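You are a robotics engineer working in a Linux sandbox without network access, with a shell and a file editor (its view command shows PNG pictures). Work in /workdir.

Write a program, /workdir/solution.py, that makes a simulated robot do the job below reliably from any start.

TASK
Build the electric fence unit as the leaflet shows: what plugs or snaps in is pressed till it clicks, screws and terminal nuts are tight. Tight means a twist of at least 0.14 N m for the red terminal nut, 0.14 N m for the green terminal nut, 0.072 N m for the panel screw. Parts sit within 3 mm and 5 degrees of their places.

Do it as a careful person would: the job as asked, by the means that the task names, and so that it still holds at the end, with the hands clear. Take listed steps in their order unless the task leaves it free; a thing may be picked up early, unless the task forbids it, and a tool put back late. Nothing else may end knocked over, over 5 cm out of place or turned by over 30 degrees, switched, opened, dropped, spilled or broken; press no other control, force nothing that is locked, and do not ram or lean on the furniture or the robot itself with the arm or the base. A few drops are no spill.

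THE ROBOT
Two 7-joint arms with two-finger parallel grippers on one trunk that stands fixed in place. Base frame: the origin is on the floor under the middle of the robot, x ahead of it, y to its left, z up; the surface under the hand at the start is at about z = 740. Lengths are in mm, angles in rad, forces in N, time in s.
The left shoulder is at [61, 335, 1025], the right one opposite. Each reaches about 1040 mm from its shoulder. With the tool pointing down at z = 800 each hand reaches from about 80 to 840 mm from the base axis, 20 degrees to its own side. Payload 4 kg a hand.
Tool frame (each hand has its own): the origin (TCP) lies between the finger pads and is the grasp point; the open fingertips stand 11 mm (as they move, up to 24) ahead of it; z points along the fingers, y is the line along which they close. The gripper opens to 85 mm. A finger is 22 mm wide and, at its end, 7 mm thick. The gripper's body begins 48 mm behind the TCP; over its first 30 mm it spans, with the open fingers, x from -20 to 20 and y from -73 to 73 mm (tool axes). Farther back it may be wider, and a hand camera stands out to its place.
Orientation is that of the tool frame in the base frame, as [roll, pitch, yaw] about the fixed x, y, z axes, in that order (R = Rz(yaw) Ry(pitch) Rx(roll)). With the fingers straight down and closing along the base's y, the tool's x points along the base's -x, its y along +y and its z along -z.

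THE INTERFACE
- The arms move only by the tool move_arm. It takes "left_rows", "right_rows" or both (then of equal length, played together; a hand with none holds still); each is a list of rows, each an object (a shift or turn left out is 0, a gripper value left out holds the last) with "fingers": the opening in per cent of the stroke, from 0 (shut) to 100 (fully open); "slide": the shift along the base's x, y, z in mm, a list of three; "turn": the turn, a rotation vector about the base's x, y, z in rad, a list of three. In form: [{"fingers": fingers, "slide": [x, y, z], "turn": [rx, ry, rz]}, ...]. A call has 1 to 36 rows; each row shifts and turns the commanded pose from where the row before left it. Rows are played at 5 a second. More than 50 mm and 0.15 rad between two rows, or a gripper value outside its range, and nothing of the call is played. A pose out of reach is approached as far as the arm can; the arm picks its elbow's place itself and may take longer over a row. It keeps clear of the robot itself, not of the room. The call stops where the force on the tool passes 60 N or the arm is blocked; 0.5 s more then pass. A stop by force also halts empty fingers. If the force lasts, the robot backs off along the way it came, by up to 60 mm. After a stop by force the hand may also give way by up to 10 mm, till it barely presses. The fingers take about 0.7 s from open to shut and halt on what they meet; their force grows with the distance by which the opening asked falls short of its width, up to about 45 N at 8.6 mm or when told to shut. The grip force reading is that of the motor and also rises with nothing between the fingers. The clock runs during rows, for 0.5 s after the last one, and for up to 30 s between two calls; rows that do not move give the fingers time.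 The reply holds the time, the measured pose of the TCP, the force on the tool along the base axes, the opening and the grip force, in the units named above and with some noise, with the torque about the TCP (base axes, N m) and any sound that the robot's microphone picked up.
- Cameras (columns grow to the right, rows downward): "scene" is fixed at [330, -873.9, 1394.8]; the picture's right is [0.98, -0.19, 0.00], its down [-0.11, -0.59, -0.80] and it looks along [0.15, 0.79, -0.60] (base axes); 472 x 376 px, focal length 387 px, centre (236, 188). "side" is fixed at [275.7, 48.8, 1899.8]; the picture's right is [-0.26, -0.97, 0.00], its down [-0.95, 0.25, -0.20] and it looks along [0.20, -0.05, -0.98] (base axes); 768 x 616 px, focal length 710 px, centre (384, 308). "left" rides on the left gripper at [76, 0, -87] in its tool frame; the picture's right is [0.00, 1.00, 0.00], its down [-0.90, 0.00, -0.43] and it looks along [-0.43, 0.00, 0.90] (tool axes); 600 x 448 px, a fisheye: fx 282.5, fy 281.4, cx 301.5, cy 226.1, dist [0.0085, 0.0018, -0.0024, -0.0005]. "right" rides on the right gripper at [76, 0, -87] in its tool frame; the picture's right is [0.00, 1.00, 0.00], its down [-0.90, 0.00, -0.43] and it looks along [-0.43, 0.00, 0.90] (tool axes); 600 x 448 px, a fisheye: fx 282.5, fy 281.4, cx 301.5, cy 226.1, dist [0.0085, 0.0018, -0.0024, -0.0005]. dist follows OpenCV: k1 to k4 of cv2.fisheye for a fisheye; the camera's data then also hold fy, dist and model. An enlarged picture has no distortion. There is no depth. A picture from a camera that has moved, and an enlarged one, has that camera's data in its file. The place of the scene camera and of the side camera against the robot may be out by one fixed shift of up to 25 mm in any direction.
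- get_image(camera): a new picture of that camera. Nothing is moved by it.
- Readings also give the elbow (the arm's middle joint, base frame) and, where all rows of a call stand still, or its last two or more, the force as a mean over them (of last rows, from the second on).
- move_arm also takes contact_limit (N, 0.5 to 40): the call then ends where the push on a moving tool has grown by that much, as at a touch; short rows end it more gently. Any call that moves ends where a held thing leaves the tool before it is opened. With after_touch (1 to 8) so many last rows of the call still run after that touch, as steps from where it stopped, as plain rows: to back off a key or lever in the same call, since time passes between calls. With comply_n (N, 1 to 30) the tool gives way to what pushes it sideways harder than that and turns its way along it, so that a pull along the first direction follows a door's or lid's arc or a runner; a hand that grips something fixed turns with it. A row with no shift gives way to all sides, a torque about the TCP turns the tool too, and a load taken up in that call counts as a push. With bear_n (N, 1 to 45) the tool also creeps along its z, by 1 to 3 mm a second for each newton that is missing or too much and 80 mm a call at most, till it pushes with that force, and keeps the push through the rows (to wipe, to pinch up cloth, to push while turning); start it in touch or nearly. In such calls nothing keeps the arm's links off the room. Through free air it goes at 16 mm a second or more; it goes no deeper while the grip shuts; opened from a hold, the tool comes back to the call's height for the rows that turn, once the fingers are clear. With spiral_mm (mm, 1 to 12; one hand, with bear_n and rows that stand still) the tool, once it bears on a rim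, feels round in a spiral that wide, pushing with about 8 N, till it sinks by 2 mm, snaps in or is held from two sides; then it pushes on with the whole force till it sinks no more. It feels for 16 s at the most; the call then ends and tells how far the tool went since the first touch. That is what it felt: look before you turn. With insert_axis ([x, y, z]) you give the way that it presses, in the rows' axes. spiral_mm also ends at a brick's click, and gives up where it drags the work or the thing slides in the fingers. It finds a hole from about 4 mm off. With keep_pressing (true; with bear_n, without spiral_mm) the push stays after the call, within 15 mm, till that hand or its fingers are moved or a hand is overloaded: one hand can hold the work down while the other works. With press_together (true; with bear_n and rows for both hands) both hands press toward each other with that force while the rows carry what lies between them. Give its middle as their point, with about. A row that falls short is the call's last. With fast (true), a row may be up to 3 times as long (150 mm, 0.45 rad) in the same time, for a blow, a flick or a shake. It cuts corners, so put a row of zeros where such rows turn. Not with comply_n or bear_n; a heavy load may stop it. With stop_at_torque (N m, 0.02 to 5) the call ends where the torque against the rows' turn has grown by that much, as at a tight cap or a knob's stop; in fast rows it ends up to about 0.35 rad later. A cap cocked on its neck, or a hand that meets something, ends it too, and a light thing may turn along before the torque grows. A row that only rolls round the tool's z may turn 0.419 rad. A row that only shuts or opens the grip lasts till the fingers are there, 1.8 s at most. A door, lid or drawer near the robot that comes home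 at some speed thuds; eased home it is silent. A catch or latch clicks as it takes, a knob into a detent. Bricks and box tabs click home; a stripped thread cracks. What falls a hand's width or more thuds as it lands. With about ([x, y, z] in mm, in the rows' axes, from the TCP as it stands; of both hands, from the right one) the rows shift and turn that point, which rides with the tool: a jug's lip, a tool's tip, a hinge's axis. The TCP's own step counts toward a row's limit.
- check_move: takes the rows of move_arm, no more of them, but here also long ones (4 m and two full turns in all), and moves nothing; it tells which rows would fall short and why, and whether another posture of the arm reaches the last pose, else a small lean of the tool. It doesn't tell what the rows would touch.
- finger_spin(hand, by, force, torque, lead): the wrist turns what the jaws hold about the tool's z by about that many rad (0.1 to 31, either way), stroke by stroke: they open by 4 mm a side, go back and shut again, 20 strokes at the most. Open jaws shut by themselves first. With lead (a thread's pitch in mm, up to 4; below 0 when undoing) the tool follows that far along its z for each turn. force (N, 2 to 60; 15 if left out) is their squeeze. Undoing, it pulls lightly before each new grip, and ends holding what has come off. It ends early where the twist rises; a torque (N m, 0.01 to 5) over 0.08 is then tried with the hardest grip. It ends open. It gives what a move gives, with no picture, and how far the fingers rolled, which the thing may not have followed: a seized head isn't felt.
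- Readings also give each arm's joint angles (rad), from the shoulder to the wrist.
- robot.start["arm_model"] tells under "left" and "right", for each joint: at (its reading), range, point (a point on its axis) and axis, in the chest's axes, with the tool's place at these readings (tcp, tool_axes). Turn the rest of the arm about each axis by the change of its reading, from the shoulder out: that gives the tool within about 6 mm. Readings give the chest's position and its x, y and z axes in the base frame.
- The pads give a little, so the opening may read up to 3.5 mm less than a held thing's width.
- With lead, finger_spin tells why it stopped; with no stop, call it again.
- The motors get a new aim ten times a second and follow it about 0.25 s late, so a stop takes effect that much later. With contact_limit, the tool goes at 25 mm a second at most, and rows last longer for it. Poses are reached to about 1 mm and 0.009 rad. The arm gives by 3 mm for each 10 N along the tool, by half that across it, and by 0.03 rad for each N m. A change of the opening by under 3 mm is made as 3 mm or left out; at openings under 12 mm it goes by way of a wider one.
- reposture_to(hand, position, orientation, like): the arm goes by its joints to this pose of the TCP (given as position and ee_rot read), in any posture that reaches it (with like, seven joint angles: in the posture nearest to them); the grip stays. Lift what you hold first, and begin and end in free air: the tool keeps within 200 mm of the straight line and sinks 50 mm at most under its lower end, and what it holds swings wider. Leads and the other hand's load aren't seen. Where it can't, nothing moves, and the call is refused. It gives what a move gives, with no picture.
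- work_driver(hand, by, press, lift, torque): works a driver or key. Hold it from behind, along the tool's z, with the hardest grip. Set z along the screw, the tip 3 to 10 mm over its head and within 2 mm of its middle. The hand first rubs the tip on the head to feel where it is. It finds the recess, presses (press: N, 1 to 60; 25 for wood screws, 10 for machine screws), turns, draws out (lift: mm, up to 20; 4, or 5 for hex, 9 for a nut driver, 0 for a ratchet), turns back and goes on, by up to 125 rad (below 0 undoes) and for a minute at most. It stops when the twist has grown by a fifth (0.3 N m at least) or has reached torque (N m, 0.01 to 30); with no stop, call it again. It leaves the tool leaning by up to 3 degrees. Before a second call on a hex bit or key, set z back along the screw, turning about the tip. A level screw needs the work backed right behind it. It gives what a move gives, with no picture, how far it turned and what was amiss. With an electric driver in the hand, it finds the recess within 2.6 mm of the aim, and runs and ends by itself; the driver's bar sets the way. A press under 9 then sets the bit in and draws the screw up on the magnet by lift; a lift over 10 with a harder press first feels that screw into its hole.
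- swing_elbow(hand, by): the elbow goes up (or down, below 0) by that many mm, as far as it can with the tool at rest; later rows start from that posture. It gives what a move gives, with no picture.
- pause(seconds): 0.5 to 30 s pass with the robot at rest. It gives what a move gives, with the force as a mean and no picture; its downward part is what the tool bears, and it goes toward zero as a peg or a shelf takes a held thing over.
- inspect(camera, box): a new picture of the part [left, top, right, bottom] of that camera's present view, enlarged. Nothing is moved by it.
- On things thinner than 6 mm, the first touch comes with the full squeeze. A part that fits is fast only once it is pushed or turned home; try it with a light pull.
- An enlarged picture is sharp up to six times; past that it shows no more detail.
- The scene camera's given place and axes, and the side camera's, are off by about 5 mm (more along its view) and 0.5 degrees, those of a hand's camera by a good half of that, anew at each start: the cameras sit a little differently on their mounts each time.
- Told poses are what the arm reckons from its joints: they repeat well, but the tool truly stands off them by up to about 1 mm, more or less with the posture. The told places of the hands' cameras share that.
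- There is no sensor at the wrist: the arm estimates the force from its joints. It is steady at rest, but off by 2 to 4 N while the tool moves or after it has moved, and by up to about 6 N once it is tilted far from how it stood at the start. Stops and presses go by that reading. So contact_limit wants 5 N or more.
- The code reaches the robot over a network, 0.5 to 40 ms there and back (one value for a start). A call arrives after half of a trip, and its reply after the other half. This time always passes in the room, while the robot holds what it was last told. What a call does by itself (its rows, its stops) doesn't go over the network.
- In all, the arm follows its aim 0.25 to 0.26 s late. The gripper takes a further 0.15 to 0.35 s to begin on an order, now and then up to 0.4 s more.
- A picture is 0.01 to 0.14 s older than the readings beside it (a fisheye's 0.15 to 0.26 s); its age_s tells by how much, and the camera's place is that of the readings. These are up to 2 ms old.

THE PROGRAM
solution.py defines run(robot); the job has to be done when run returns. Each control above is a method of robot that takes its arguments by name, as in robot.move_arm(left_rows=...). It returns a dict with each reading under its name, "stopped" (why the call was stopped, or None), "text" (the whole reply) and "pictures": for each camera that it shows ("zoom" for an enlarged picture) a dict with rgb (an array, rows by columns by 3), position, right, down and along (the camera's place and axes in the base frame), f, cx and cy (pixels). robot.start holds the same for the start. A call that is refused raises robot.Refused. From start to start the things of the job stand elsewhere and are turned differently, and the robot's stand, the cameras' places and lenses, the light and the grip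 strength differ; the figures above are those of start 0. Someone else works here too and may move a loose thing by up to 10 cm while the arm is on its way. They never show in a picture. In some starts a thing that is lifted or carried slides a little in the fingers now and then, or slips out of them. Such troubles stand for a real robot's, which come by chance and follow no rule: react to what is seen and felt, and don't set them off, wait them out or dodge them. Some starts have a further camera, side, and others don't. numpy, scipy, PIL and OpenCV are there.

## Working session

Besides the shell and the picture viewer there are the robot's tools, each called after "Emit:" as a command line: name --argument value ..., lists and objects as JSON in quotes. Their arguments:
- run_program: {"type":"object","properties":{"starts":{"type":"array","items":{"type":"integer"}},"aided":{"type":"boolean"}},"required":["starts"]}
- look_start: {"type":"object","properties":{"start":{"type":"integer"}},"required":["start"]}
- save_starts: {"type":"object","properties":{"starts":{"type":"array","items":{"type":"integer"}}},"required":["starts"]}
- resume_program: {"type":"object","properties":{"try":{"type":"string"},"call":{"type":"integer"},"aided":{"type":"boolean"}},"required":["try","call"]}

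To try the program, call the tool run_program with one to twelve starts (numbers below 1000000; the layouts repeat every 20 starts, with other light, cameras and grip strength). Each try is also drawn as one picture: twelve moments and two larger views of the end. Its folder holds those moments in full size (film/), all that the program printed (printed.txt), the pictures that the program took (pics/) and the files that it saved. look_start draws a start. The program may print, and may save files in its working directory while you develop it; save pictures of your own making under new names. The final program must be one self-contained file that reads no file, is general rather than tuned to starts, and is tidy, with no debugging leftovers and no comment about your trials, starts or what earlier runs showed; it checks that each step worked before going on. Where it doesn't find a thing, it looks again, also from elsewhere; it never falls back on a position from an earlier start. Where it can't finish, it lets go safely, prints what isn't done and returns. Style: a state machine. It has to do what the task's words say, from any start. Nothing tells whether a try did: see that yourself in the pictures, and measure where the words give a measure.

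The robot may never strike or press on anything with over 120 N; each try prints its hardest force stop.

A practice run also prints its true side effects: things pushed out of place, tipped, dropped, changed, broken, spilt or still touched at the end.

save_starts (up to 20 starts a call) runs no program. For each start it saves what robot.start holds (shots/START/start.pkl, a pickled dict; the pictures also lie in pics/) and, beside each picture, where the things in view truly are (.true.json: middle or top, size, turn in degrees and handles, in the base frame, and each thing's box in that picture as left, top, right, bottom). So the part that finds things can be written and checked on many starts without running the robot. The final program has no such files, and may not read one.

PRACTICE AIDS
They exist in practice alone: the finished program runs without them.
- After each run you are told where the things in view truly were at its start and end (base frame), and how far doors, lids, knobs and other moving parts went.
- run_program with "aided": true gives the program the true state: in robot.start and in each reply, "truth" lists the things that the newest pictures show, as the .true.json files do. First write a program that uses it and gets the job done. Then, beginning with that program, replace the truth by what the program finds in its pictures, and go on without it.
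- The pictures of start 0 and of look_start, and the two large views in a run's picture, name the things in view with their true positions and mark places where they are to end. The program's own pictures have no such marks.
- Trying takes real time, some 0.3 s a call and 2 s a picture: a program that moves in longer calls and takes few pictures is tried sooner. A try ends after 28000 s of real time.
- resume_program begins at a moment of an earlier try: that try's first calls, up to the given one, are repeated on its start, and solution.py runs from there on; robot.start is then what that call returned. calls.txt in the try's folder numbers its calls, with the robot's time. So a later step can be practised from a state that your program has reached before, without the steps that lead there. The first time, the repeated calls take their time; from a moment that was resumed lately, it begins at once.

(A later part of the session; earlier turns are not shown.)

```bash
cd /workdir && cat src/s40* src/s50*
```

```text
# ----------------------------------------------------------------------------
# The arms
# ----------------------------------------------------------------------------

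POINTING_DOWN = pose(turn=(0, math.pi, 0))
WRIST_LENGTH = 309.5
REACH = 724.0
STROKE = 85.0
CAMERA_PITCH = 0.445
NOMINAL_MOUNT = np.array([[0, -math.cos(CAMERA_PITCH), -math.sin(CAMERA_PITCH), 76.0],
                          [1, 0, 0, 0],
                          [0, -math.sin(CAMERA_PITCH), math.cos(CAMERA_PITCH), -87.5],
                          [0, 0, 0, 1]])
CLEAR_VIEW = (158, 4, 442, 288)


def tool_pose(position, yaw=0.0, lean=(0, 0, 0)):
    """The tool pointing down, turned by yaw (0: camera towards the robot), then leant."""
    return pose(position, lean) @ pose(turn=(0, 0, yaw)) @ POINTING_DOWN


def yaw_and_lean(T):
    """Inverse of tool_pose for the tool's orientation."""
    axis = np.array([T[1, 2], -T[0, 2], 0])
    lean = unit(axis) * math.atan2(np.linalg.norm(axis), -T[2, 2])
    return yaw_of(pose(turn=-lean) @ T @ POINTING_DOWN), lean


class Hand:
    """One arm with its gripper and camera: its last readings, and moves to absolute poses."""

    def __init__(self, robot, name):
        self.robot, self.name = robot, name
        self.side = 1 if name == "left" else -1
        self.shoulder = np.array(robot.start["chest position"]) + robot.start["arm_model"][name]["point"][1]
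        self.fisheye = Lens(robot.get_image(camera=name)["pictures"][name])
        self.mount = NOMINAL_MOUNT.copy()
        self.heard = []
        self.read(robot.start)

    def read(self, reply):
        self.reply = reply
        self.pose = pose(reply[self.name + "_position"], Rotation.from_euler("xyz", reply[self.name + "_ee_rot"]).as_rotvec())
        self.force = np.array(reply[self.name + "_force"], float)
        self.opening = float(reply[self.name + "_grip_width"])
        self.elbow = np.array(reply[self.name + "_elbow"], float)
        forearm = self.position - WRIST_LENGTH * self.pose[:3, 2] - self.elbow
        wound = math.atan2(forearm[1], forearm[0]) + self.side * (math.pi - reply[self.name + "_joint angles"][6])
        self.yaw = wound + wrap(yaw_and_lean(self.pose)[0] - wound)
        if reply.get("heard"):
            self.heard.append(str(reply["heard"]))
        return reply

    @property
    def position(self):
        return self.pose[:3, 3].copy()

    def stretch(self, T):
        """Distance from the shoulder to the wrist when the tool is at T."""
        return float(np.linalg.norm(T[:3, 3] - WRIST_LENGTH * T[:3, 2] - self.shoulder))

    def bearing(self, position):
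        return math.atan2(position[1] - self.shoulder[1], position[0] - self.shoulder[0])

    def twist(self, T):
        """How far the last joint is from the middle of its range when the tool is at T."""
        return wrap(yaw_and_lean(T)[0] - self.bearing(T[:3, 3] - WRIST_LENGTH * T[:3, 2]) - math.pi)

    def winding(self, T):
        """T's yaw, counted so that the wrist stays within its range."""
        return self.bearing(T[:3, 3] - WRIST_LENGTH * T[:3, 2]) + self.side * math.pi + self.twist(T)

    def within_reach(self, T, pivot=None, reach=REACH):
        """T, leant away from the shoulder about a pivot (or its TCP) as far as the reach demands."""
        if self.stretch(T) <= reach:
            return T
        pivot = T[:3, 3] if pivot is None else pivot
        axis = np.cross(unit((pivot - self.shoulder) * (1, 1, 0)), UP)
        low, high = 0.0, 1.0
        for _ in range(10):
            middle = (low + high) / 2
            low, high = (middle, high) if self.stretch(turned_about(T, pivot, middle * axis)) > reach else (low, middle)
        return turned_about(T, pivot, high * axis)

    def path(self, start, goal, start_yaw=None, goal_yaw=None, step=45.0):
        """Poses along a straight line, with the yaw and the lean changing evenly; the shortest turn by default."""
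        (yaw0, lean0), (yaw1, lean1) = yaw_and_lean(start), yaw_and_lean(goal)
        yaw0, yaw1 = (yaw0, yaw0 + wrap(yaw1 - yaw0)) if start_yaw is None else (start_yaw, goal_yaw)
        shift = goal[:3, 3] - start[:3, 3]
        reach = max(REACH, self.stretch(start), self.stretch(goal)) + 0.5
        count = max(1, math.ceil(max(np.linalg.norm(shift) / step, abs(yaw1 - yaw0) / 0.135, np.linalg.norm(lean1 - lean0) / 0.135)))
        while True:
            poses = [self.within_reach(tool_pose(start[:3, 3] + s * shift, yaw0 + s * (yaw1 - yaw0), lean0 + s * (lean1 - lean0)),
                                       reach=reach) for s in np.arange(1, count + 1) / count]
            if max(np.linalg.norm(turn_between(a, b)) for a, b in zip([start] + poses, poses)) < 0.147:
                return poses
            count += 1 + count // 6

    def play(self, poses, opening=None, rest=0, **options):
        """Plays one row for each pose, then `rest` still rows. True where nothing cut them short."""
        chain = [self.pose, *poses]
        rows = [{"slide": (b - a)[:3, 3].tolist(), "turn": turn_between(a, b).tolist()} for a, b in zip(chain, chain[1:])]
        rows += [{"slide": [0, 0, 0]} for _ in range(rest)]
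        if opening is not None:
            rows[0]["fingers"] = float(np.clip(100 * opening / STROKE, 0, 100))
        for first in range(0, len(rows), 36):
            reply = self.read(self.robot.move_arm(**{self.name + "_rows": rows[first:first + 36]}, **options))
            if reply["stopped"] or "out of reach" in reply["text"]:
                return False
        return True

    def slide(self, goal, step=45.0, **options):
        return self.play(self.path(self.pose, goal, step=step), **options)

    def rise(self, by, step=30.0, **options):
        return self.slide(self.within_reach(shifted(self.pose, by * UP), reach=max(REACH, self.stretch(self.pose))), step, **options)

    def trim(self, goal):
        """Brings the tool exactly to a pose nearby. The arm leaves out tiny steps, so it goes by a detour."""
        for _ in range(3):
            miss, turn = goal[:3, 3] - self.position, np.linalg.norm(turn_between(self.pose, goal))
            if np.linalg.norm(miss[:2]) < 0.4 and abs(miss[2]) < 1.0 and turn < 0.25 * DEG:
                return
            detour = turned_about(goal, goal[:3, 3], UP * (1.2 * DEG if turn > 0.15 * DEG else 0))
            self.play(self.path(self.pose, shifted(detour, (0, 1.5, 3))) + [goal], rest=2)

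    def grip(self, opening):
        self.play([], opening, rest=1)
        return self.opening

    def look(self, points=None, blockers=(), box=None):
        """A picture; enlarged to a box, or to just hold `points`, if given. The arm must be at rest."""
        if points is not None:
            uv = self.fisheye.project(carry(inverse(self.pose @ self.mount), points))
            low, high = (np.clip(bound, 40, self.fisheye.size - 40) for bound in (uv.min(0), uv.max(0)))
            half = np.maximum((high - low) / 2, 40)
            box = (*np.maximum((low + high) / 2 - half, 0), *np.minimum((low + high) / 2 + half, self.fisheye.size))
        if box is None:
            picture = self.robot.get_image(camera=self.name)["pictures"][self.name]
        else:
            picture = self.robot.inspect(camera=self.name, box=[int(v) for v in box])["pictures"]["zoom"]
        axes = np.stack([picture["right"], picture["down"], picture["along"]], 1)
        tool = pose(self.position, Rotation.from_matrix(axes @ NOMINAL_MOUNT[:3, :3].T).as_rotvec())
        view = View(picture, tool @ self.mount, [*blockers, (gripper_model(self.opening, False), tool)])
        view.tool, view.hand = tool, self
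        return view

    def viewpoint(self, target, distance, twist=0.0, lean=(0, 0, 0)):
        """The tool's pose from which the camera has `target` in the middle of its clear view."""
        T = tool_pose((0, 0, 0), self.bearing(target) + math.pi + twist, lean)
        sight = carry(T, NOMINAL_MOUNT[:3, 3] + distance * unit((-0.16, 0, 1)))
        return self.within_reach(shifted(T, target - sight), np.asarray(target, float), REACH - 10)
# ----------------------------------------------------------------------------
# Finding things in pictures
# ----------------------------------------------------------------------------

TABLE = 740.0
RACK_SLOT = 9.0
ON_TABLE = (3, 3, 0.7, 0.004, 0.004, 0.15)


def ground_mask(view):
    return view.mask("table") | view.mask("wood")


def render(view, model, T, samples=22):
    """A grid of pixel places round a model, and the solid that each one shows (-1 for none)."""
    uv = view.project(carry(T, model.corners))
    step = (uv.max(0) - uv.min(0)).max() / samples
    grid = np.stack(np.meshgrid(*(np.arange(a - 3.5 * step, b + 4 * step, step) for a, b in zip(uv.min(0), uv.max(0)))), -1)
    back = inverse(T)
    depth, solid = model.cast(carry(back, view.eye), view.ray(grid.reshape(-1, 2)) @ back[:3, :3].T)
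    return grid, np.where(np.isfinite(depth), solid, -1).reshape(grid.shape[:2])


def agreement(view, model, grid, solid):
    """0 to 1: how far a rendered model has its colours in the picture, with bare ground round it."""
    matches, weights = [], []
    colours = np.array([s.colour for s in model.solids] + ["any"])[solid]
    for colour in set(colours.ravel()) - {"any"}:
        matches.append(view.has_colour(colour, grid[colours == colour]).mean())
        weights.append(math.sqrt((colours == colour).sum()))
    inside = (solid >= 0).astype(np.uint8)
    ring = grid[cv2.dilate(inside, np.ones((7, 7))) > cv2.dilate(inside, np.ones((3, 3)))]
    bare = (view.has_colour("table", ring) | view.has_colour("wood", ring)).mean()
    return np.average(matches, weights=weights) * (0.2 + 0.8 * bare) if matches else 0.0


def clear_views(views, model, T, most=3):
    """The views that show the model best: unhidden, near and from above."""
    corners = carry(T, model.corners[::max(len(model.corners) // 24, 1)])
    centre = carry(T, model.middle)
    rated = [(view.open_to(corners).mean(), view) for view in views]
    best = max([share for share, _ in rated] + [0.5])
    shown = [view for share, view in rated if share >= best - 0.15]
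    return sorted(shown, key=lambda view: view.mm_per_pixel(centre) / unit(view.eye - centre)[2])[:most]


def examine(views, kind, T, slack=4.0):
    """Fits a part that lies about at T. Gives its pose and a score from 0 to 1."""
    views = clear_views(views, kind.model, T)
    if not views:
        return T, 0.0
    spin = 0 if kind.symmetry == 0 and lean_of(T) < 0.1 else 0.2
    T, _ = search_pose(views, kind.model, T, (slack, slack, 0, spin))
    T, share = fit_pose(views, kind.model, T, np.multiply(ON_TABLE, (1, 1, 1, 1, 1, spin > 0)), 1.0)
    colour = np.mean([agreement(view, kind.model, *render(view, kind.model, T)) for view in views])
    return T, colour * math.sqrt(share)


def blobs(view):
    """The separate things on the ground: for each its middle in pixels, its area and its pixels."""
    mask = cv2.morphologyEx((~ground_mask(view)).astype(np.uint8), cv2.MORPH_OPEN, np.ones((3, 3)))
    mask = cv2.morphologyEx(mask, cv2.MORPH_CLOSE, np.ones((3, 3)))
    count, labels, stats, middles = cv2.connectedComponentsWithStats(mask)
    for k in range(1, count):
        x, y, width, height, area = stats[k]
        if area >= 20 and view.lens.shows(np.array([(x, y), (x + width, y + height)]), 1).all():
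            yield middles[k], area, np.argwhere(labels[y:y + height, x:x + width] == k)[:, ::-1] + (x, y)


def guess_pose(view, kind, middle, rests):
    """The resting pose of a part that best explains a blob, and how well it does."""
    best = (0.0, None)
    for rest in rests:
        symmetry = kind.symmetry if lean_of(rest) < 0.1 else 1
        for yaw in np.arange(0, 2 * math.pi / symmetry - 0.01, math.pi / 8) if symmetry else (0,):
            T = flat_pose(0, 0, 0, yaw) @ rest
            centre = carry(T, kind.model.middle)
            T = shifted(T, view.on_level(middle, centre[2]) - centre)
            grid, solid = render(view, kind.model, T, 14)
            off = middle - grid[solid >= 0].mean(0)
            score = agreement(view, kind.model, grid + off, solid)
            if score > best[0]:
                best = (score, shifted(T, view.on_level(middle + off, centre[2]) - view.on_level(middle, centre[2])))
    return best


def standing(kind):
    return [flat_pose(0, 0, TABLE + (RACK_SLOT if kind in (RED_FUSE, YELLOW_FUSE) else 0))]


def sightings(views, kinds, rests=standing):
    """(score, kind, pose) for all that looks like one of the kinds, the best first."""
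    leads = []
    for view in views:
        for middle, area, pixels in blobs(view):
            place = view.on_level(middle, TABLE + 15)
            area = area * view.mm_per_pixel(place) ** 2
            for kind in kinds:
                small, medium, large = np.sort(kind.size)
                if 0.3 * small * medium < area < 2.4 * medium * large:
                    if np.any([view.has_colour(colour, pixels) for colour in kind.colours], 0).mean() > 0.5:
                        leads.append((view.ray(middle)[2], place, view, kind, middle))
    found, tried = [], []
    for _, place, view, kind, middle in sorted(leads, key=lambda lead: lead[0]):
        earlier = [score for other, at, score in tried if other is kind and np.linalg.norm(at - place) < 20]
        if len(earlier) >= 3 or max(earlier, default=0) > 0.65:
            continue
        score, T = guess_pose(view, kind, middle, rests(kind))
        if score > 0.4:
            T, score = examine(views, kind, T)
            found.append((score, kind, T))
        tried.append((kind, place, score))
    return sorted(found, key=lambda sighting: -sighting[0])


def white_rectangles(views, size, z, most=4):
    """Poses, on the table, of the places that look like a white rectangle of this size at height z."""
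    cell = 4.0
    points = np.stack(np.meshgrid(np.arange(100, 1100, cell), np.arange(-800, 800, cell), [z], indexing="ij"), -1)[:, :, 0]
    white, seen = np.zeros((2, *points.shape[:2]), np.float32)
    for view in views:
        shown = view.open_to(points.reshape(-1, 3)).reshape(seen.shape)
        white[shown] += view.has_colour("metal", view.project(points[shown])) - 0.5
        seen += shown
    white /= np.maximum(seen, 1)
    a, b = np.meshgrid(*[np.arange(-45, 46) * cell] * 2, indexing="ij")
    yaws = np.arange(0, math.pi, math.pi / 24)
    response = []
    for yaw in yaws:
        out = np.maximum(np.abs(a * math.cos(yaw) + b * math.sin(yaw)) - size[0] / 2,
                         np.abs(b * math.cos(yaw) - a * math.sin(yaw)) - size[1] / 2)
        inner, outer = out < 0, (out >= 0) & (out < 24)
        response.append(cv2.filter2D(white, -1, inner / inner.sum() - outer / outer.sum()))
    response = np.array(response)
    for _ in range(most):
        k, i, j = np.unravel_index(response.argmax(), response.shape)
        yield flat_pose(*points[i, j, :2], TABLE, yaws[k])
        response[:, max(i - 15, 0):i + 15, max(j - 15, 0):j + 15] = -1


def find_white_box(views, model, size, z):
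    """The pose of the housing or the panel, and the share of its edges that shows there."""
    best = (None, 0.0)
    for guess in white_rectangles(views, size, TABLE + z):
        for T in (guess, guess @ flat_pose(0, 0, 0, math.pi)):
            chosen = clear_views(views, model, T)
            if chosen:
                T, _ = search_pose(chosen, model, T, (20, 20, 0, 0.15))
                best = max(best, fit_pose(chosen, model, T, (4, 4, 4, 0.01, 0.01, 0.02), 3.0), key=lambda fit: fit[1])
    return best
```

```bash
cd /workdir && for f in dv kinds pfit2 tfind xl y2 x7 x9; do echo "#### $f"; cat dev/$f.py; done
```

```text
#### dv
"""dev loader: exec the src modules, plus drawing helpers"""
import glob,pickle,sys,os
sys.path.insert(0,'/workdir/dev')
for f in sorted(glob.glob('/workdir/src/s*.py')):
    exec(compile(open(f).read(),f,'exec'),globals())
from mont import mont
np.set_printoptions(precision=2,suppress=True,linewidth=200)
_a=0.445
MOUNT0=np.eye(4); MOUNT0[:3,:3]=np.array([[0,1,0],[-np.cos(_a),0,-np.sin(_a)],[-np.sin(_a),0,np.cos(_a)]]).T; MOUNT0[:3,3]=(76.3,0,-87.4)
def told(p):
    T=np.eye(4); T[:3,:3]=Rotation.from_matrix(np.stack([p['right'],p['down'],p['along']],1)).as_matrix(); T[:3,3]=p['position']; return T
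def draw(view,items,up=1,gamma=0.8,crop=None):
    im=(255*(view.rgb/255.)**gamma).astype(np.uint8)
    if up!=1: im=cv2.resize(im,None,fx=up,fy=up,interpolation=cv2.INTER_CUBIC)
    allu=[]
    for model,T in items:
        o=Outline(view,model,T,3.0/up*1.5)
        for u in o.uv:
            q=np.round((u+0.5)*up-0.5).astype(int); im[q[1],q[0]]=(255,0,255)
        allu.append((o.uv+.5)*up)
    if crop is not None and len(np.vstack(allu)):
        u=np.vstack(allu); c=(u.min(0)+u.max(0))/2; x,y=np.clip(c-crop/2,0,np.array(im.shape[1::-1])-crop).astype(int); im=im[y:y+crop,x:x+crop]
    return im
def mount(pos,rv):
    M=pose(turn=np.array(rv)/1000)@MOUNT0; M[:3,3]=pos; return M
M0={'right':mount((75.7,0.8,-88.2),(-2.97,1.84,1.56)),'left':mount((75.6,0,-87.9),(-1.8,1.7,1.7))}
def v6(n,h):
    p=pickle.load(open(f'/workdir/runs/006_start0/{n}.pkl','rb')); tool=told(p)@inverse(MOUNT0)
    tool[:3,3]-={'right':(-.35,-.4,.3),'left':(-.75,-.8,-.45)}[h]
    return View(p,tool@M0[h])
def ortho_grid(v,T,hx,hy,z,res,step):
    X,Y=np.meshgrid(np.arange(hx,-hx,-res),np.arange(hy,-hy,-res),indexing='ij')
    im=sample(v.rgb,v.project(carry(T,np.stack([X,Y,0*X+z],-1)))).astype(np.uint8).copy()
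    for a in np.arange(-(hx//step)*step,hx,step):
        r=min(int((hx-a)/res),len(im)-1); im[r,::5]=(255,0,255); cv2.putText(im,f'{a:g}',(0,r),0,0.35,(0,0,255))
    for a in np.arange(-(hy//step)*step,hy,step):
        c=min(int((hy-a)/res),im.shape[1]-1); im[::5,c]=(255,0,255); cv2.putText(im,f'{a:g}',(c,10),0,0.35,(0,0,255))
    return im
def ldpk(f):
    rgb,lens,cam,tool,Ts=pickle.load(open(f if f[0]=='/' else '/workdir/runs/'+f+'.pk','rb'))
    v=View(dict(rgb=rgb,f=1,cx=0,cy=0),cam); vars(v.lens).update(lens); v.tool=tool; v.Ts=Ts; return v
def draw2(view,items,gamma=0.8,col=(255,0,255)):
    im=(255*(view.rgb/255.)**gamma).astype(np.uint8)
    for m,T in items:
        for u in np.round(Outline(view,m,T,6).uv).astype(int): im[u[1]:u[1]+2,u[0]:u[0]+2]=col
    return im
def truth(s):
    import json
    out={}
    for f in glob.glob(f'/workdir/shots/{s%20}/pics/*.true.json'):
        d=json.load(open(f))
        for t in d['things']: out[(t['name'],*t['centre'])]=t
    return list(out.values())
def housing_of(s):
    t=[t for t in truth(s) if t['name'].endswith('fuse')][0]
    return flat_pose(t['centre'][0]+175,t['centre'][1]+(225 if t['name'][0]=='r' else 265),740)
def ldvw(f):
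    d=pickle.load(open(f if f[0]=='/' else '/workdir/runs/'+f+'.vw','rb'))
    v=View(dict(rgb=cv2.imdecode(d['png'],1),f=1,cx=0,cy=0),d['camera']); vars(v.lens).update(d['lens']); v.tool=d['tool']; v.handname=d['hand']; v.extra=d
    v.blockers=[(gripper_model(d['opening'],False),v.tool)]
    t=table_colour(v.rgb)
    if t is not None: v.table_rgb=t
    return v

PAL={'table':(0,70,50),'wood':(110,80,40),'metal':(120,120,200),'white':(200,200,200),'grey':(255,255,255),'black':(0,0,0),'red':(255,0,0),'gold':(150,150,0),'orange':(255,120,0),'amber':(255,190,0),'yellow':(255,255,0),'green':(0,255,0),'blue':(0,80,255)}
def classes(v):
    im=np.zeros_like(v.rgb); im[:]=(255,0,255)
    for k in ('wood','metal','white','grey','black','table','red','gold','orange','amber','yellow','green','blue'): im[v.mask(k)]=PAL[k]
    return im
#### kinds
from pfit2 import *
MM=pickle.load(open('/workdir/dev/mounts.pk','rb'))
def survey(s):
    vs=[ldvw(f) for f in sorted(glob.glob(f'/workdir/runs/{rundir(s)}/s_*.vw'))]
    for v in vs: v.camera=v.tool@MM[s][v.handname][1]
    return vs
KM={'battery pack':block_model(38,70,54,6,'green',23,31.2),'pulse capacitor':block_model(30,54,48,3.6,'blue',17.8,27),'pulse transformer':block_model(44,50,52.7,3,'red',16.5,29.8,[box(44.1,17.6,0,53.9,'black')]),
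 'round siren':siren_model(),'control board':board_model(),'fence unit panel':panel_model(),'plug-in relay':relay_model(),'red fuse':fuse_model('red'),'yellow fuse':fuse_model('yellow'),'panel screw':screw_model(),
 'rocker switch':rocker_model('any'),'voltage display':display_model(),'pulse lamp':lamp_model(),'rate knob':knob_model(),'red terminal nut':nut_model('red'),'green terminal nut':nut_model('green')}
def true_things(s):
    return [(t['name'],flat_pose(*t['centre'][:2],t['foot_top_z'][0],(t['yaw']+90)*DEG)) for t in truth(s)]
#### pfit2
from dv import *
from scipy.spatial import cKDTree
from scipy.optimize import least_squares
def calib(views,T,verbose=True):
    top=pose((0,0,RIM)); seen=[]
    for v in views:
        v.camera=v.tool@NOMINAL_MOUNT
        Ti,sc=search_pose([v],HOUSING,T,(10,10,10,.04)); Ti,sh=fit_pose([v],HOUSING,Ti,(5,5,5,.02,.02,.02),1.5)
        seen.append(inverse(v.camera)@Ti@top)
    def f(x):
        H=T@flat_pose(*x[:4])@top; M=NOMINAL_MOUNT@pose(x[4:7],x[7:])
        r=[np.r_[(v.tool@M@c-H)[:3,3]/.4,turn_between(H,v.tool@M@c)/.002] for v,c in zip(views,seen)]
        return np.concatenate(r+[x/(20,20,.5,.1,2,2,4,.004,.004,.004)])
    x=least_squares(f,np.zeros(10),loss='soft_l1',f_scale=2).x
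    Tn=T@flat_pose(*x[:4]); M=NOMINAL_MOUNT@pose(x[4:7],x[7:])
    for v in views: v.camera=v.tool@M
    r=f(x)[:-10].reshape(-1,6)
    if verbose: print('calib',Tn[:3,3],round(x[3]*1000,1),'mount',M[:3,3],x[7:]*1000,'rms mm',(r[:,:3]*.4).std(0),'mrad',(r[:,3:]*2).std(0))
    return Tn,M
def rundir(s): return f'020_start{s}' if s in (20,26) else f'021_start{s}'
def mounts(s,**k):
    return {h:calib([ldvw(f'{rundir(s)}/c_{h}{k}') for k in range(4)],housing_of(s),**k) for h in ('right','left')}
def dim_fit(views,build,p,free,T,reaches=(10,6,4,3,2,2),px=4,blur=1):
    p=dict(p); n=len(views); base_cam=[v.camera.copy() for v in views]; xc=np.zeros(3*n)
    def cam(i,xc):
        d=np.linalg.norm(base_cam[i][:3,3]-T[:3,3]); return shifted(base_cam[i],xc[3*i:3*i+3])
    for reach in reaches:
        m=build(p); os_=[Outline(v,m,T,px).snap(reach) for v in views]
        a,b=m.edges[:,:3],m.edges[:,3:6]; D=[]; idx=[]
        for o in os_:
            t=np.clip(((o.points[:,None]-a)*(b-a)).sum(-1)/((b-a)**2).sum(-1),0,1)
            d=np.linalg.norm(o.points[:,None]-(a+t[...,None]*(b-a)),axis=-1); e=d.argmin(1); idx.append((e,t[np.arange(len(e)),e]))
        allp=np.vstack([a,b])
        for k in free:
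            q=dict(p); q[k]+=0.02; m2=build(q); p2=np.vstack([m2.edges[:,:3],m2.edges[:,3:6]])
            j=cKDTree(p2).query(allp)[1]; dp=(p2[j]-allp)/0.02; dp[np.linalg.norm(dp,axis=1)>4]=0
            D.append([dp[e]*(1-t[:,None])+dp[len(a)+e]*t[:,None] for e,t in idx])
        base=[o.points.copy() for o in os_]
        Ds=[np.stack([D[k][i] for k in range(len(free))],-1) for i in range(n)]
        def f(x):
            out=[]
            for i,(o,b0,dd) in enumerate(zip(os_,base,Ds)):
                o.points=b0+dd@x[6+3*n:]; out.append(o.misses(T@pose(x[:3],x[3:6]),cam(i,x[6:6+3*n])))
            return np.concatenate(out)
        sp=[5,5,5,.002,.002,.05]+[.08]*(3*n)+[.1 if reach>6 else 1]*len(free)
        x=np.zeros(len(sp)); x[6:6+3*n]=xc
        x=robust_fit(f,np.concatenate([o.weights for o in os_]),x,sp,max(reach/2,.7),3)
        r=f(x); T=T@pose(x[:3],x[3:6]); xc=x[6:6+3*n]
        for i,v in enumerate(views): v.camera=cam(i,xc)
        for k,d in zip(free,x[6+3*n:]): p[k]+=d
    print('T',T[:3,3],round(yaw_of(T)/DEG,2),'lean',round(lean_of(T)/DEG,2),'mad',np.median(abs(r)).round(2),'camshift',abs(xc).max().round(2),' '.join(f'{k}={p[k]:.2f}' for k in free))
    return p,T
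#### tfind
from kinds import *
import time
NAMES={'battery pack':'battery','pulse capacitor':'capacitor','pulse transformer':'transformer','round siren':'siren','control board':'board','fence unit panel':'panel','plug-in relay':'relay','panel screw':'screw','rocker switch':'rocker','voltage display':'display','pulse lamp':'lamp','rate knob':'knob'}
def err(s,name,T,sym):
    c=[(np.linalg.norm(U[:2,3]-T[:2,3]),U) for n,U in true_things(s) if name.endswith(NAMES.get(n,n))]
    if not c: return ''
    d,U=min(c,key=lambda c:c[0]); a=wrap((yaw_of(T)-yaw_of(U))*sym)/max(sym,1)/DEG
    return '' if d<2 and abs(a)<3 else f'!{d:.0f}mm,{a:.0f}deg'
if __name__=='__main__':
  for s in map(int,sys.argv[1:]):
    vs=survey(s); t=time.time()
    H,sh=find_white_box([v for v in vs[6:]],housing_model(True),(170,240),RIM); print(s,'housing',H[:3,3]-housing_of(s)[:3,3],round(yaw_of(H)/DEG,1),round(sh,2),round(time.time()-t,1),end=' ')
    for v in vs: v.blockers.append((HOUSING,H))
    P,sh=find_white_box(vs,PANEL.model,(178,248),PANEL_TOP); print('panel',err(s,'panel',P,1),round(sh,2),round(time.time()-t,1))
    for v in vs: v.blockers.append((PANEL.model,P))
    f=sightings(vs,SMALL_KINDS); acc=[]; rej=[]
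    for sc,k,T in f:
        if any(np.linalg.norm(T[:2,3]-U[:2,3])<max(12,min(k2.size[:2])/2) for _,k2,U in acc):
            b=[a for a in acc if np.linalg.norm(T[:2,3]-a[2][:2,3])<max(12,min(a[1].size[:2])/2)][0]
            if b[1] is not k and sc>b[0]-.2: rej.append(f'{k.name} {sc:.2f} on {b[1].name} {b[0]:.2f}')
            continue
        if sum(k2 is k for _,k2,_ in acc)>=k.count:
            if sc>.3: rej.append(f'{k.name} {sc:.2f} at {(T-H)[:2,3].round()}')
            continue
        acc.append((sc,k,T))
    print('  ',len(acc),round(time.time()-t,1),'s',', '.join(f'{k.name} {sc:.2f}{err(s,k.name,T,k.symmetry)}' for sc,k,T in acc if sc<.65 or err(s,k.name,T,k.symmetry)),'| rej',rej)
    pickle.dump((H,P,[(k.name,T) for _,k,T in acc]),open(f'/workdir/dev/found{s}.pk','wb'))
#### xl
import pickle
np.set_printoptions(precision=2,suppress=True,linewidth=200)
def go(h,T,**k):
    ok=h.play(h.path(h.pose,T,h.yaw,h.winding(T)),**k)
    if not ok: print('SHORT',T[:3,3],h.position,h.reply['stopped'],[l for l in h.reply['text'].split('\n') if 'reach' in l])
    return ok
def keep(v,name,**extra):
    pickle.dump(dict(png=cv2.imencode('.png',v.rgb.astype(np.uint8))[1],lens=vars(v.lens),tool=v.tool,camera=v.camera,hand=v.hand.name,opening=v.hand.opening,**extra),open(name+'.vw','wb'))
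#### y2
def run(robot):
    L,R=Hand(robot,'left'),Hand(robot,'right')
    park=lambda h: tool_pose((300,h.side*540,1060),h.bearing((300,h.side*540))+math.pi)
    things=[('battery',439,191,767,95,50),('cap',723,9,764,47,42),('trafo',665,-491,766,-16,45),('siren',413,-490,758,0,32),('board',418,337,756,69,66),('relay',474,-225,754,-34,24),
      ('fuse',415,-275,759,-90,17),('screw',513,-205,748,0,12),('rrocker',619,-423,752,12,22),('rocker',463,-418,752,128,22),('display',365,-282,750,102,32),('lamp',573,-222,752,0,18),('knob',605,-323,749,0,18),('nut',551,-269,751,0,20)]
    go(L,park(L))
    for h in (R,L):
      for name,x,y,z,yaw,r in things:
        if (h is L)!=(y>100): continue
        c=np.array([x,y,z],float)
        b=h.bearing(c)
        views=[(0,-.16,150)]+([(tw,.75,215) for tw in (-2.6,-1.3,0.3,1.5)] if name not in('siren','screw','lamp','knob','nut') else [(-2.6,.85,215),(1.9,.45,170)])
        for k,(tw,ln,d) in enumerate(views):
            a=b+math.pi+tw
            T=h.viewpoint(c,d+(z-750)*2+(r-20)*.8,tw,np.array([-math.sin(a),math.cos(a),0])*-ln*(-1)*(-1) if False else np.array([math.sin(a),-math.cos(a),0])*ln)
            low=carry(T,gripper_model(85).corners)[:,2].min()
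            if low<835: T=shifted(T,(0,0,835-low)) if k or name=='cap' else shifted(T,(0,0,max(0,800-low)))
            print(name,k,T[:3,3],(T@h.mount)[:3,3]-c,low)
            go(h,h.within_reach(shifted(h.pose,(0,0,max(0,930-h.position[2]))))); go(h,h.within_reach(shifted(T,(0,0,max(0,930-T[2,3]))))); go(h,T,rest=3)
            keep(h.look(c+r*np.array(list(itertools.product((-1,1),repeat=3)))*.75),f'{name}{k}',c=c,yaw=yaw+90)
      go(h,h.within_reach(shifted(h.pose,(0,0,max(0,1000-h.position[2]))))); go(h,park(h))
#### x7
def ramp(h):
    for f in (9,13,17,21,25,29):
        press(h,f,4)
        if 'heard' in h.reply: break
def run(robot):
    L,R=setup(robot)
    pm=panel_model(); P=H@flat_pose(0,0,68); Z=PANEL_TOP; rd=(4,4,.5,0,0,0)
    m=screw_model()
    R.play(R.path(R.aim,R.yaw,tool_pose((560,-320,980),-3),-3.0)); elbow(R); held=inverse(tool_pose((0,0,12+24.8),0)); T=fit(R,'screw',m,held,flat_pose(0,-108,Z-12,-math.pi/2),(pm,P),depth=12,above=40,f=0,spiral=0); snap(R,'screw_d',own(R,20,28))
    press(R,6,4)
    for k in range(3):
        R.read(robot.finger_spin(hand='right',by=25,force=20,torque=0.1,lead=0.8)); say(R,'spin'); print(R.reply['stopped']); R.aim=R.pose.copy(); snap(R,'screw_f%d'%k,own(R,20,28))
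        if R.reply['stopped']: break
    leave(R,20); print(R.reply['right_joint angles'],R.reply['right_elbow']); elbow(R)
    go(R,tool_pose((641,-135,900),-0.3),opening=40); R.slide(tool_pose((641,-135,740+126),-0.3),step=8,contact_limit=8); say(R,'at nut')
    for k in range(3):
        R.read(robot.finger_spin(hand='right',by=25,force=20,torque=0.2,lead=1.0)); say(R,'spin'); print(R.reply['stopped']); R.aim=R.pose.copy(); snap(R,'nut_f%d'%k,own(R,25,28))
        if R.reply['stopped']: break
    leave(R,40); elbow(R)
    m=rocker_model('black')
    held=pick(R,'rocker',m,flat_pose(463,-418,740,38*DEG),-math.pi/2,24,14); fit(R,'rocker',m,held,flat_pose(-52,2,Z-13),(pm,P),above=40,f=0,spiral=0); ramp(R); leave(R,30)
    held=pick(R,'rocker2',m,flat_pose(606,-368,740,-73*DEG),math.pi/2,24,14); fit(R,'rocker2',m,held,flat_pose(-52,32,Z-13,math.pi),(pm,P),above=40,f=0,spiral=0); ramp(R); leave(R,30)
    m=display_model()
    held=pick(R,'disp',m,flat_pose(365,-282,740,192*DEG),math.pi/2,28,13,open_by=8); fit(R,'disp',m,held,flat_pose(52,62,Z-12,math.pi),(pm,P),above=40,f=0,spiral=0); ramp(R); leave(R,34)
    go(R,tool_pose((600,-20,960),0),opening=85,rest=3); v=R.look(corners(HOUSING,H)); save(v,'end3',[(pm,P)])
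#### x9
def spin(R,robot,**k):
    R.read(robot.finger_spin(hand='right',**k)); R.aim=R.pose.copy(); say(R,'spin %s'%k['torque']); print('    lean',yaw_and_lean(R.pose)[1]/DEG,R.reply['right_joint angles'])
def run(robot):
    L,R=setup(robot)
    pm=panel_model(); P=H@flat_pose(0,0,68); Z=PANEL_TOP; rd=(4,4,.5,0,0,0)
    m=nut_model('red')
    held=pick(R,'nut',m,flat_pose(659,-221,740,0),math.pi/2,25.6,9,sp=rd,pitch=-8*DEG); fit(R,'nut',m,held,flat_pose(50,-30,Z+2.5,math.pi/2),(pm,P),depth=18,above=40,f=0,spiral=0); press(R,6,4)
    print('    lean',yaw_and_lean(R.pose)[1]/DEG)
    for k in range(4):
        spin(R,robot,by=31,force=20,torque=0.2,lead=1.0); snap(R,'nut_f%d'%k,own(R,25,28))
        if R.reply['stopped']: break
    leave(R,40)
    go(R,tool_pose((641,-135,900),-3),opening=40); R.slide(tool_pose((641,-135.3,740+123),-3),step=8,contact_limit=8)
    for t in (0.2,0.28,0.4,0.55,0.8):
        spin(R,robot,by=2.5,force=20,torque=t,lead=1.0)
        if 'heard' in R.reply: break
    leave(R,40)
    go(R,tool_pose((591,-158,900),-3),opening=20); R.slide(tool_pose((590.6,-158.2,740+112),-3),step=8,contact_limit=8)
    for t in (0.1,0.14,0.2,0.28,0.4):
        spin(R,robot,by=2.5,force=20,torque=t,lead=.8)
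        if 'heard' in R.reply: break
    leave(R,40)
```

```bash
cd /workdir && ls runs runs/022_start20 runs/020_start20 | head -120; cat runs/018_start0/printed.txt | tail -60
```

```text
runs:
002_start1
003_start0
004_start0
005_start0
006_start0
007_start0
007_start1
008_start0
009_start0
010_start0
011_start0
012_start0
013_start0
014_start0
015_start0
016_start0
017_start0
018_start0
019_start0
020_start20
020_start26
021_start21
021_start22
021_start23
021_start24
021_start25
021_start27
021_start28
021_start29
021_start30
022_start20

runs/020_start20:
c_left0.vw
c_left1.vw
c_left2.vw
c_left3.vw
c_right0.vw
c_right1.vw
c_right2.vw
c_right3.vw
calls.txt
film
film.png
leaf_left.vw
leaf_right.vw
pics
printed.txt
s_left0.vw
s_left1.vw
s_left2.vw
s_left3.vw
s_left4.vw
s_left5.vw
s_right0.vw
s_right1.vw
s_right2.vw
s_right3.vw
s_right4.vw
s_right5.vw
s_right6.vw
s_right7.vw
solution.py
start_left.vw
start_right.vw

runs/022_start20:
battery0.vw
battery1.vw
battery2.vw
battery3.vw
battery4.vw
board0.vw
board1.vw
board2.vw
board3.vw
board4.vw
calls.txt
cap0.vw
cap1.vw
cap2.vw
cap3.vw
cap4.vw
display0.vw
display1.vw
display2.vw
display3.vw
display4.vw
film
film.png
fuse0.vw
fuse1.vw
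fuse2.vw
fuse3.vw
fuse4.vw
knob0.vw
knob1.vw
knob2.vw
lamp0.vw
lamp1.vw
lamp2.vw
nut0.vw
nut1.vw
nut2.vw
pics
printed.txt
relay0.vw
relay1.vw
relay2.vw
relay3.vw
relay4.vw
rocker0.vw
rocker1.vw
rocker2.vw
rocker3.vw
rocker4.vw
rrocker0.vw
rrocker1.vw
rrocker2.vw
  elbow [ 561.5 -319.6  239.6] F [-0.4 -0.2  0. ] M [0.14 0.14 0.01] w 8.8 {'time': 654.0}
[0.164, 0.513, 0.239, 1.398, -0.126, 1.25, 0.225] [266.0, -301.9, 1391.1]
  in hand [ 0.56 -0.09 -0.08] [ 0.5  -1.08  0.31] 0.84
  parent [590.59 -49.97 808.08] -0.04 0.92
  goal [ 590.93 -158.11  110.97]
  over [ 591.  -158.5  128.3] F [ 0.5 -0.6  0.3] M [0.32 0.15 0.05] w 8.8 {'time': 664.2}
  touch [ 590.7 -157.7  116.4] F [0.3 0.7 1.2] M [-0.01 -0.1   0.34] w 8.8 {'stopped': 'stopped in row 7 (right hand): the force on the tool changed', 'time': 666.1}
  bear 6 [ 590.7 -157.7  116.3] F [-1.2  0.   6. ] M [ 0.02 -0.07  0.33] w 8.8 {'time': 667.5}
  spin [ 590.5 -158.1  114.1] F [-0.9 -0.6 -0.6] M [ 0.07 -0.15  0.03] w 14.4 {'time': 730.8, 'fingers rolled': 17.279, 'strokes': 6}
None
  spin [ 590.9 -158.7  111.7] F [-0.7  0.8 -0.1] M [ 0.14 -0.09  0.08] w 14.4 {'time': 801.6, 'fingers rolled': 15.533, 'strokes': 6}
None
  spin [ 590.4 -158.4  111.1] F [-1.3 -0.4 -0.9] M [ 0.24 -0.19  0.08] w 14.4 {'stopped': 'the twist at the wrist rose to the torque asked for', 'time': 841.2, 'fingers rolled': 4.311, 'strokes': 4}
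the twist at the wrist rose to the torque asked for
[0.466, 0.639, 0.325, 1.185, -0.227, 1.342, -1.377] [288.0, -222.1, 1361.1]
  elbow [ 589.9 -157.9  240.9] F [-0.3 -1.6 -1. ] M [ 0.33 -0.02  0.27] w 20.4 {'time': 844.7}
[0.464, 0.641, 0.325, 1.183, -0.227, 1.344, -1.377] [288.6, -222.0, 1361.0]
  at nut [ 641.5 -135.7  125.3] F [-0.2 -0.7  0.4] M [0.2  0.21 0.32] w 40.4 {'time': 853.2}
  spin [ 640.6 -135.5  124.4] F [ 1.   0.  -1.3] M [0.14 0.21 0.14] w 38.8 {'stopped': 'the twist at the wrist rose to the torque asked for', 'time': 884.7, 'fingers rolled': 6.545, 'strokes': 4}
the twist at the wrist rose to the torque asked for
  elbow [ 640.5 -135.6  254.5] F [ 0.3  0.5 -1.2] M [0.06 0.15 0.06] w 38.8 {'time': 887.8}
[0.314, 0.78, -0.017, 0.857, 0.014, 1.496, -0.042] [342.9, -244.0, 1323.9]
rocker seen [-0.62 -0.24 -1.13] -0.2 0.68
  grip [ 462.9 -419.3   37.3] F [ 0.3 -0.3 -0.5] M [0.05 0.12 0.23] w 24.0 {'time': 898.2}
  in hand [-0.31  0.45 -0.11] [1.47 0.83 0.64] 0.76
  parent [590.47 -50.22 808.22] -0.07 0.87
  goal [538.23 -47.62 111.85]
  over [537.8 -47.8 130.1] F [-1.1  0.4  0.3] M [-0.02 -0.18  0.3 ] w 24.0 {'time': 909.2}
  touch [538.3 -48.5 112.5] F [ 0.6 -0.2  1.3] M [0.18 0.1  0.42] w 24.0 {'stopped': 'stopped in row 8 (right hand): the force on the tool changed', 'time': 911.6}
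  bear 9 [538.5 -48.4 112.3] F [ 0.3 -2.3  9.2] M [0.25 0.24 0.39] w 24.0 {'time': 912.9}
  bear 13 [538.6 -48.4 112.2] F [-0.5 -2.9 12.5] M [0.22 0.28 0.37] w 24.0 {'time': 914.2}
  bear 17 [538.6 -48.9 111.2] F [-2.5 -4.1 15.9] M [0.32 0.28 0.42] w 24.0 {'time': 915.5, 'heard': 'snap'}
rocker2 seen [ 0.18  0.67 -1.13] 0.2 0.78
  grip [ 606.8 -368.4   37.1] F [-0.5 -0.7  0.5] M [ 0.14 -0.05  0.25] w 24.0 {'time': 929.5}
  in hand [0.22 0.39 0.05] [-1.23 -0.51  0.48] 0.73
  parent [590.62 -50.18 808.23] -0.07 0.86
  goal [538.54 -16.9  111.7 ]
  over [538.4 -16.9 129.7] F [ 0.4 -0.1 -0.9] M [0.16 0.14 0.2 ] w 24.0 {'time': 941.5}
  touch [538.6 -17.7 112.7] F [-0.1 -1.   1.9] M [0.13 0.21 0.33] w 24.0 {'stopped': 'stopped in row 8 (right hand): the force on the tool changed', 'time': 943.6}
  bear 9 [538.9 -17.6 112.4] F [-2.8 -3.7  9.7] M [0.06 0.28 0.35] w 24.0 {'time': 944.9}
  bear 13 [538.9 -17.6 112.3] F [-4.  -4.5 12.9] M [0.04 0.3  0.3 ] w 24.0 {'time': 946.2}
  bear 17 [538.9 -17.6 112.2] F [-4.9 -4.3 17.2] M [0.01 0.34 0.28] w 24.0 {'time': 947.6}
  bear 21 [538.8 -17.8 111.1] F [-5.7 -6.9 20.6] M [0.09 0.45 0.15] w 24.0 {'time': 948.9, 'heard': 'snap'}
disp seen [ 0.59 -0.04 -0.81] -0.1 0.94
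  grip [ 364.9 -283.    36.2] F [ 1.  -1.  -0.1] M [0.2  0.13 0.09] w 28.0 {'time': 961.2}
  in hand [ 0.08  0.09 -0.67] [-0.21  0.03  0.12] 0.76
  parent [590.93 -50.06 808.26] -0.2 0.68
  goal [643.24  11.99 112.18]
  over [643.1  12.8 130.2] F [-0.2 -0.5 -0.9] M [0.05 0.1  0.15] w 28.0 {'time': 972.6}
  touch [643.7  11.6 122.5] F [-0.7 -2.2 -0.5] M [0.29 0.02 0.14] w 28.0 {'stopped': 'stopped in row 5 (right hand): the force on the tool changed', 'time': 974.2}
  bear 9 [643.7  11.2 121.7] F [-2.7 -3.6  9.4] M [0.06 0.11 0.26] w 28.0 {'time': 975.6}
  bear 13 [643.6  11.2 121.6] F [-4.  -4.4 13.2] M [0.02 0.14 0.26] w 28.0 {'time': 976.9}
  bear 17 [643.6  11.2 121.6] F [-5.3 -5.3 17. ] M [-0.01  0.21  0.28] w 28.0 {'time': 978.2}
  bear 21 [643.   11.  117.5] F [-1.9 -2.8  3.6] M [ 0.22 -0.28  0.17] w 28.0 {'time': 979.6}
  bear 25 [643.3  11.  110.8] F [-7.7 -6.9 25.6] M [-0.37  0.4   0.37] w 28.0 {'time': 980.9, 'heard': 'snap'}
```

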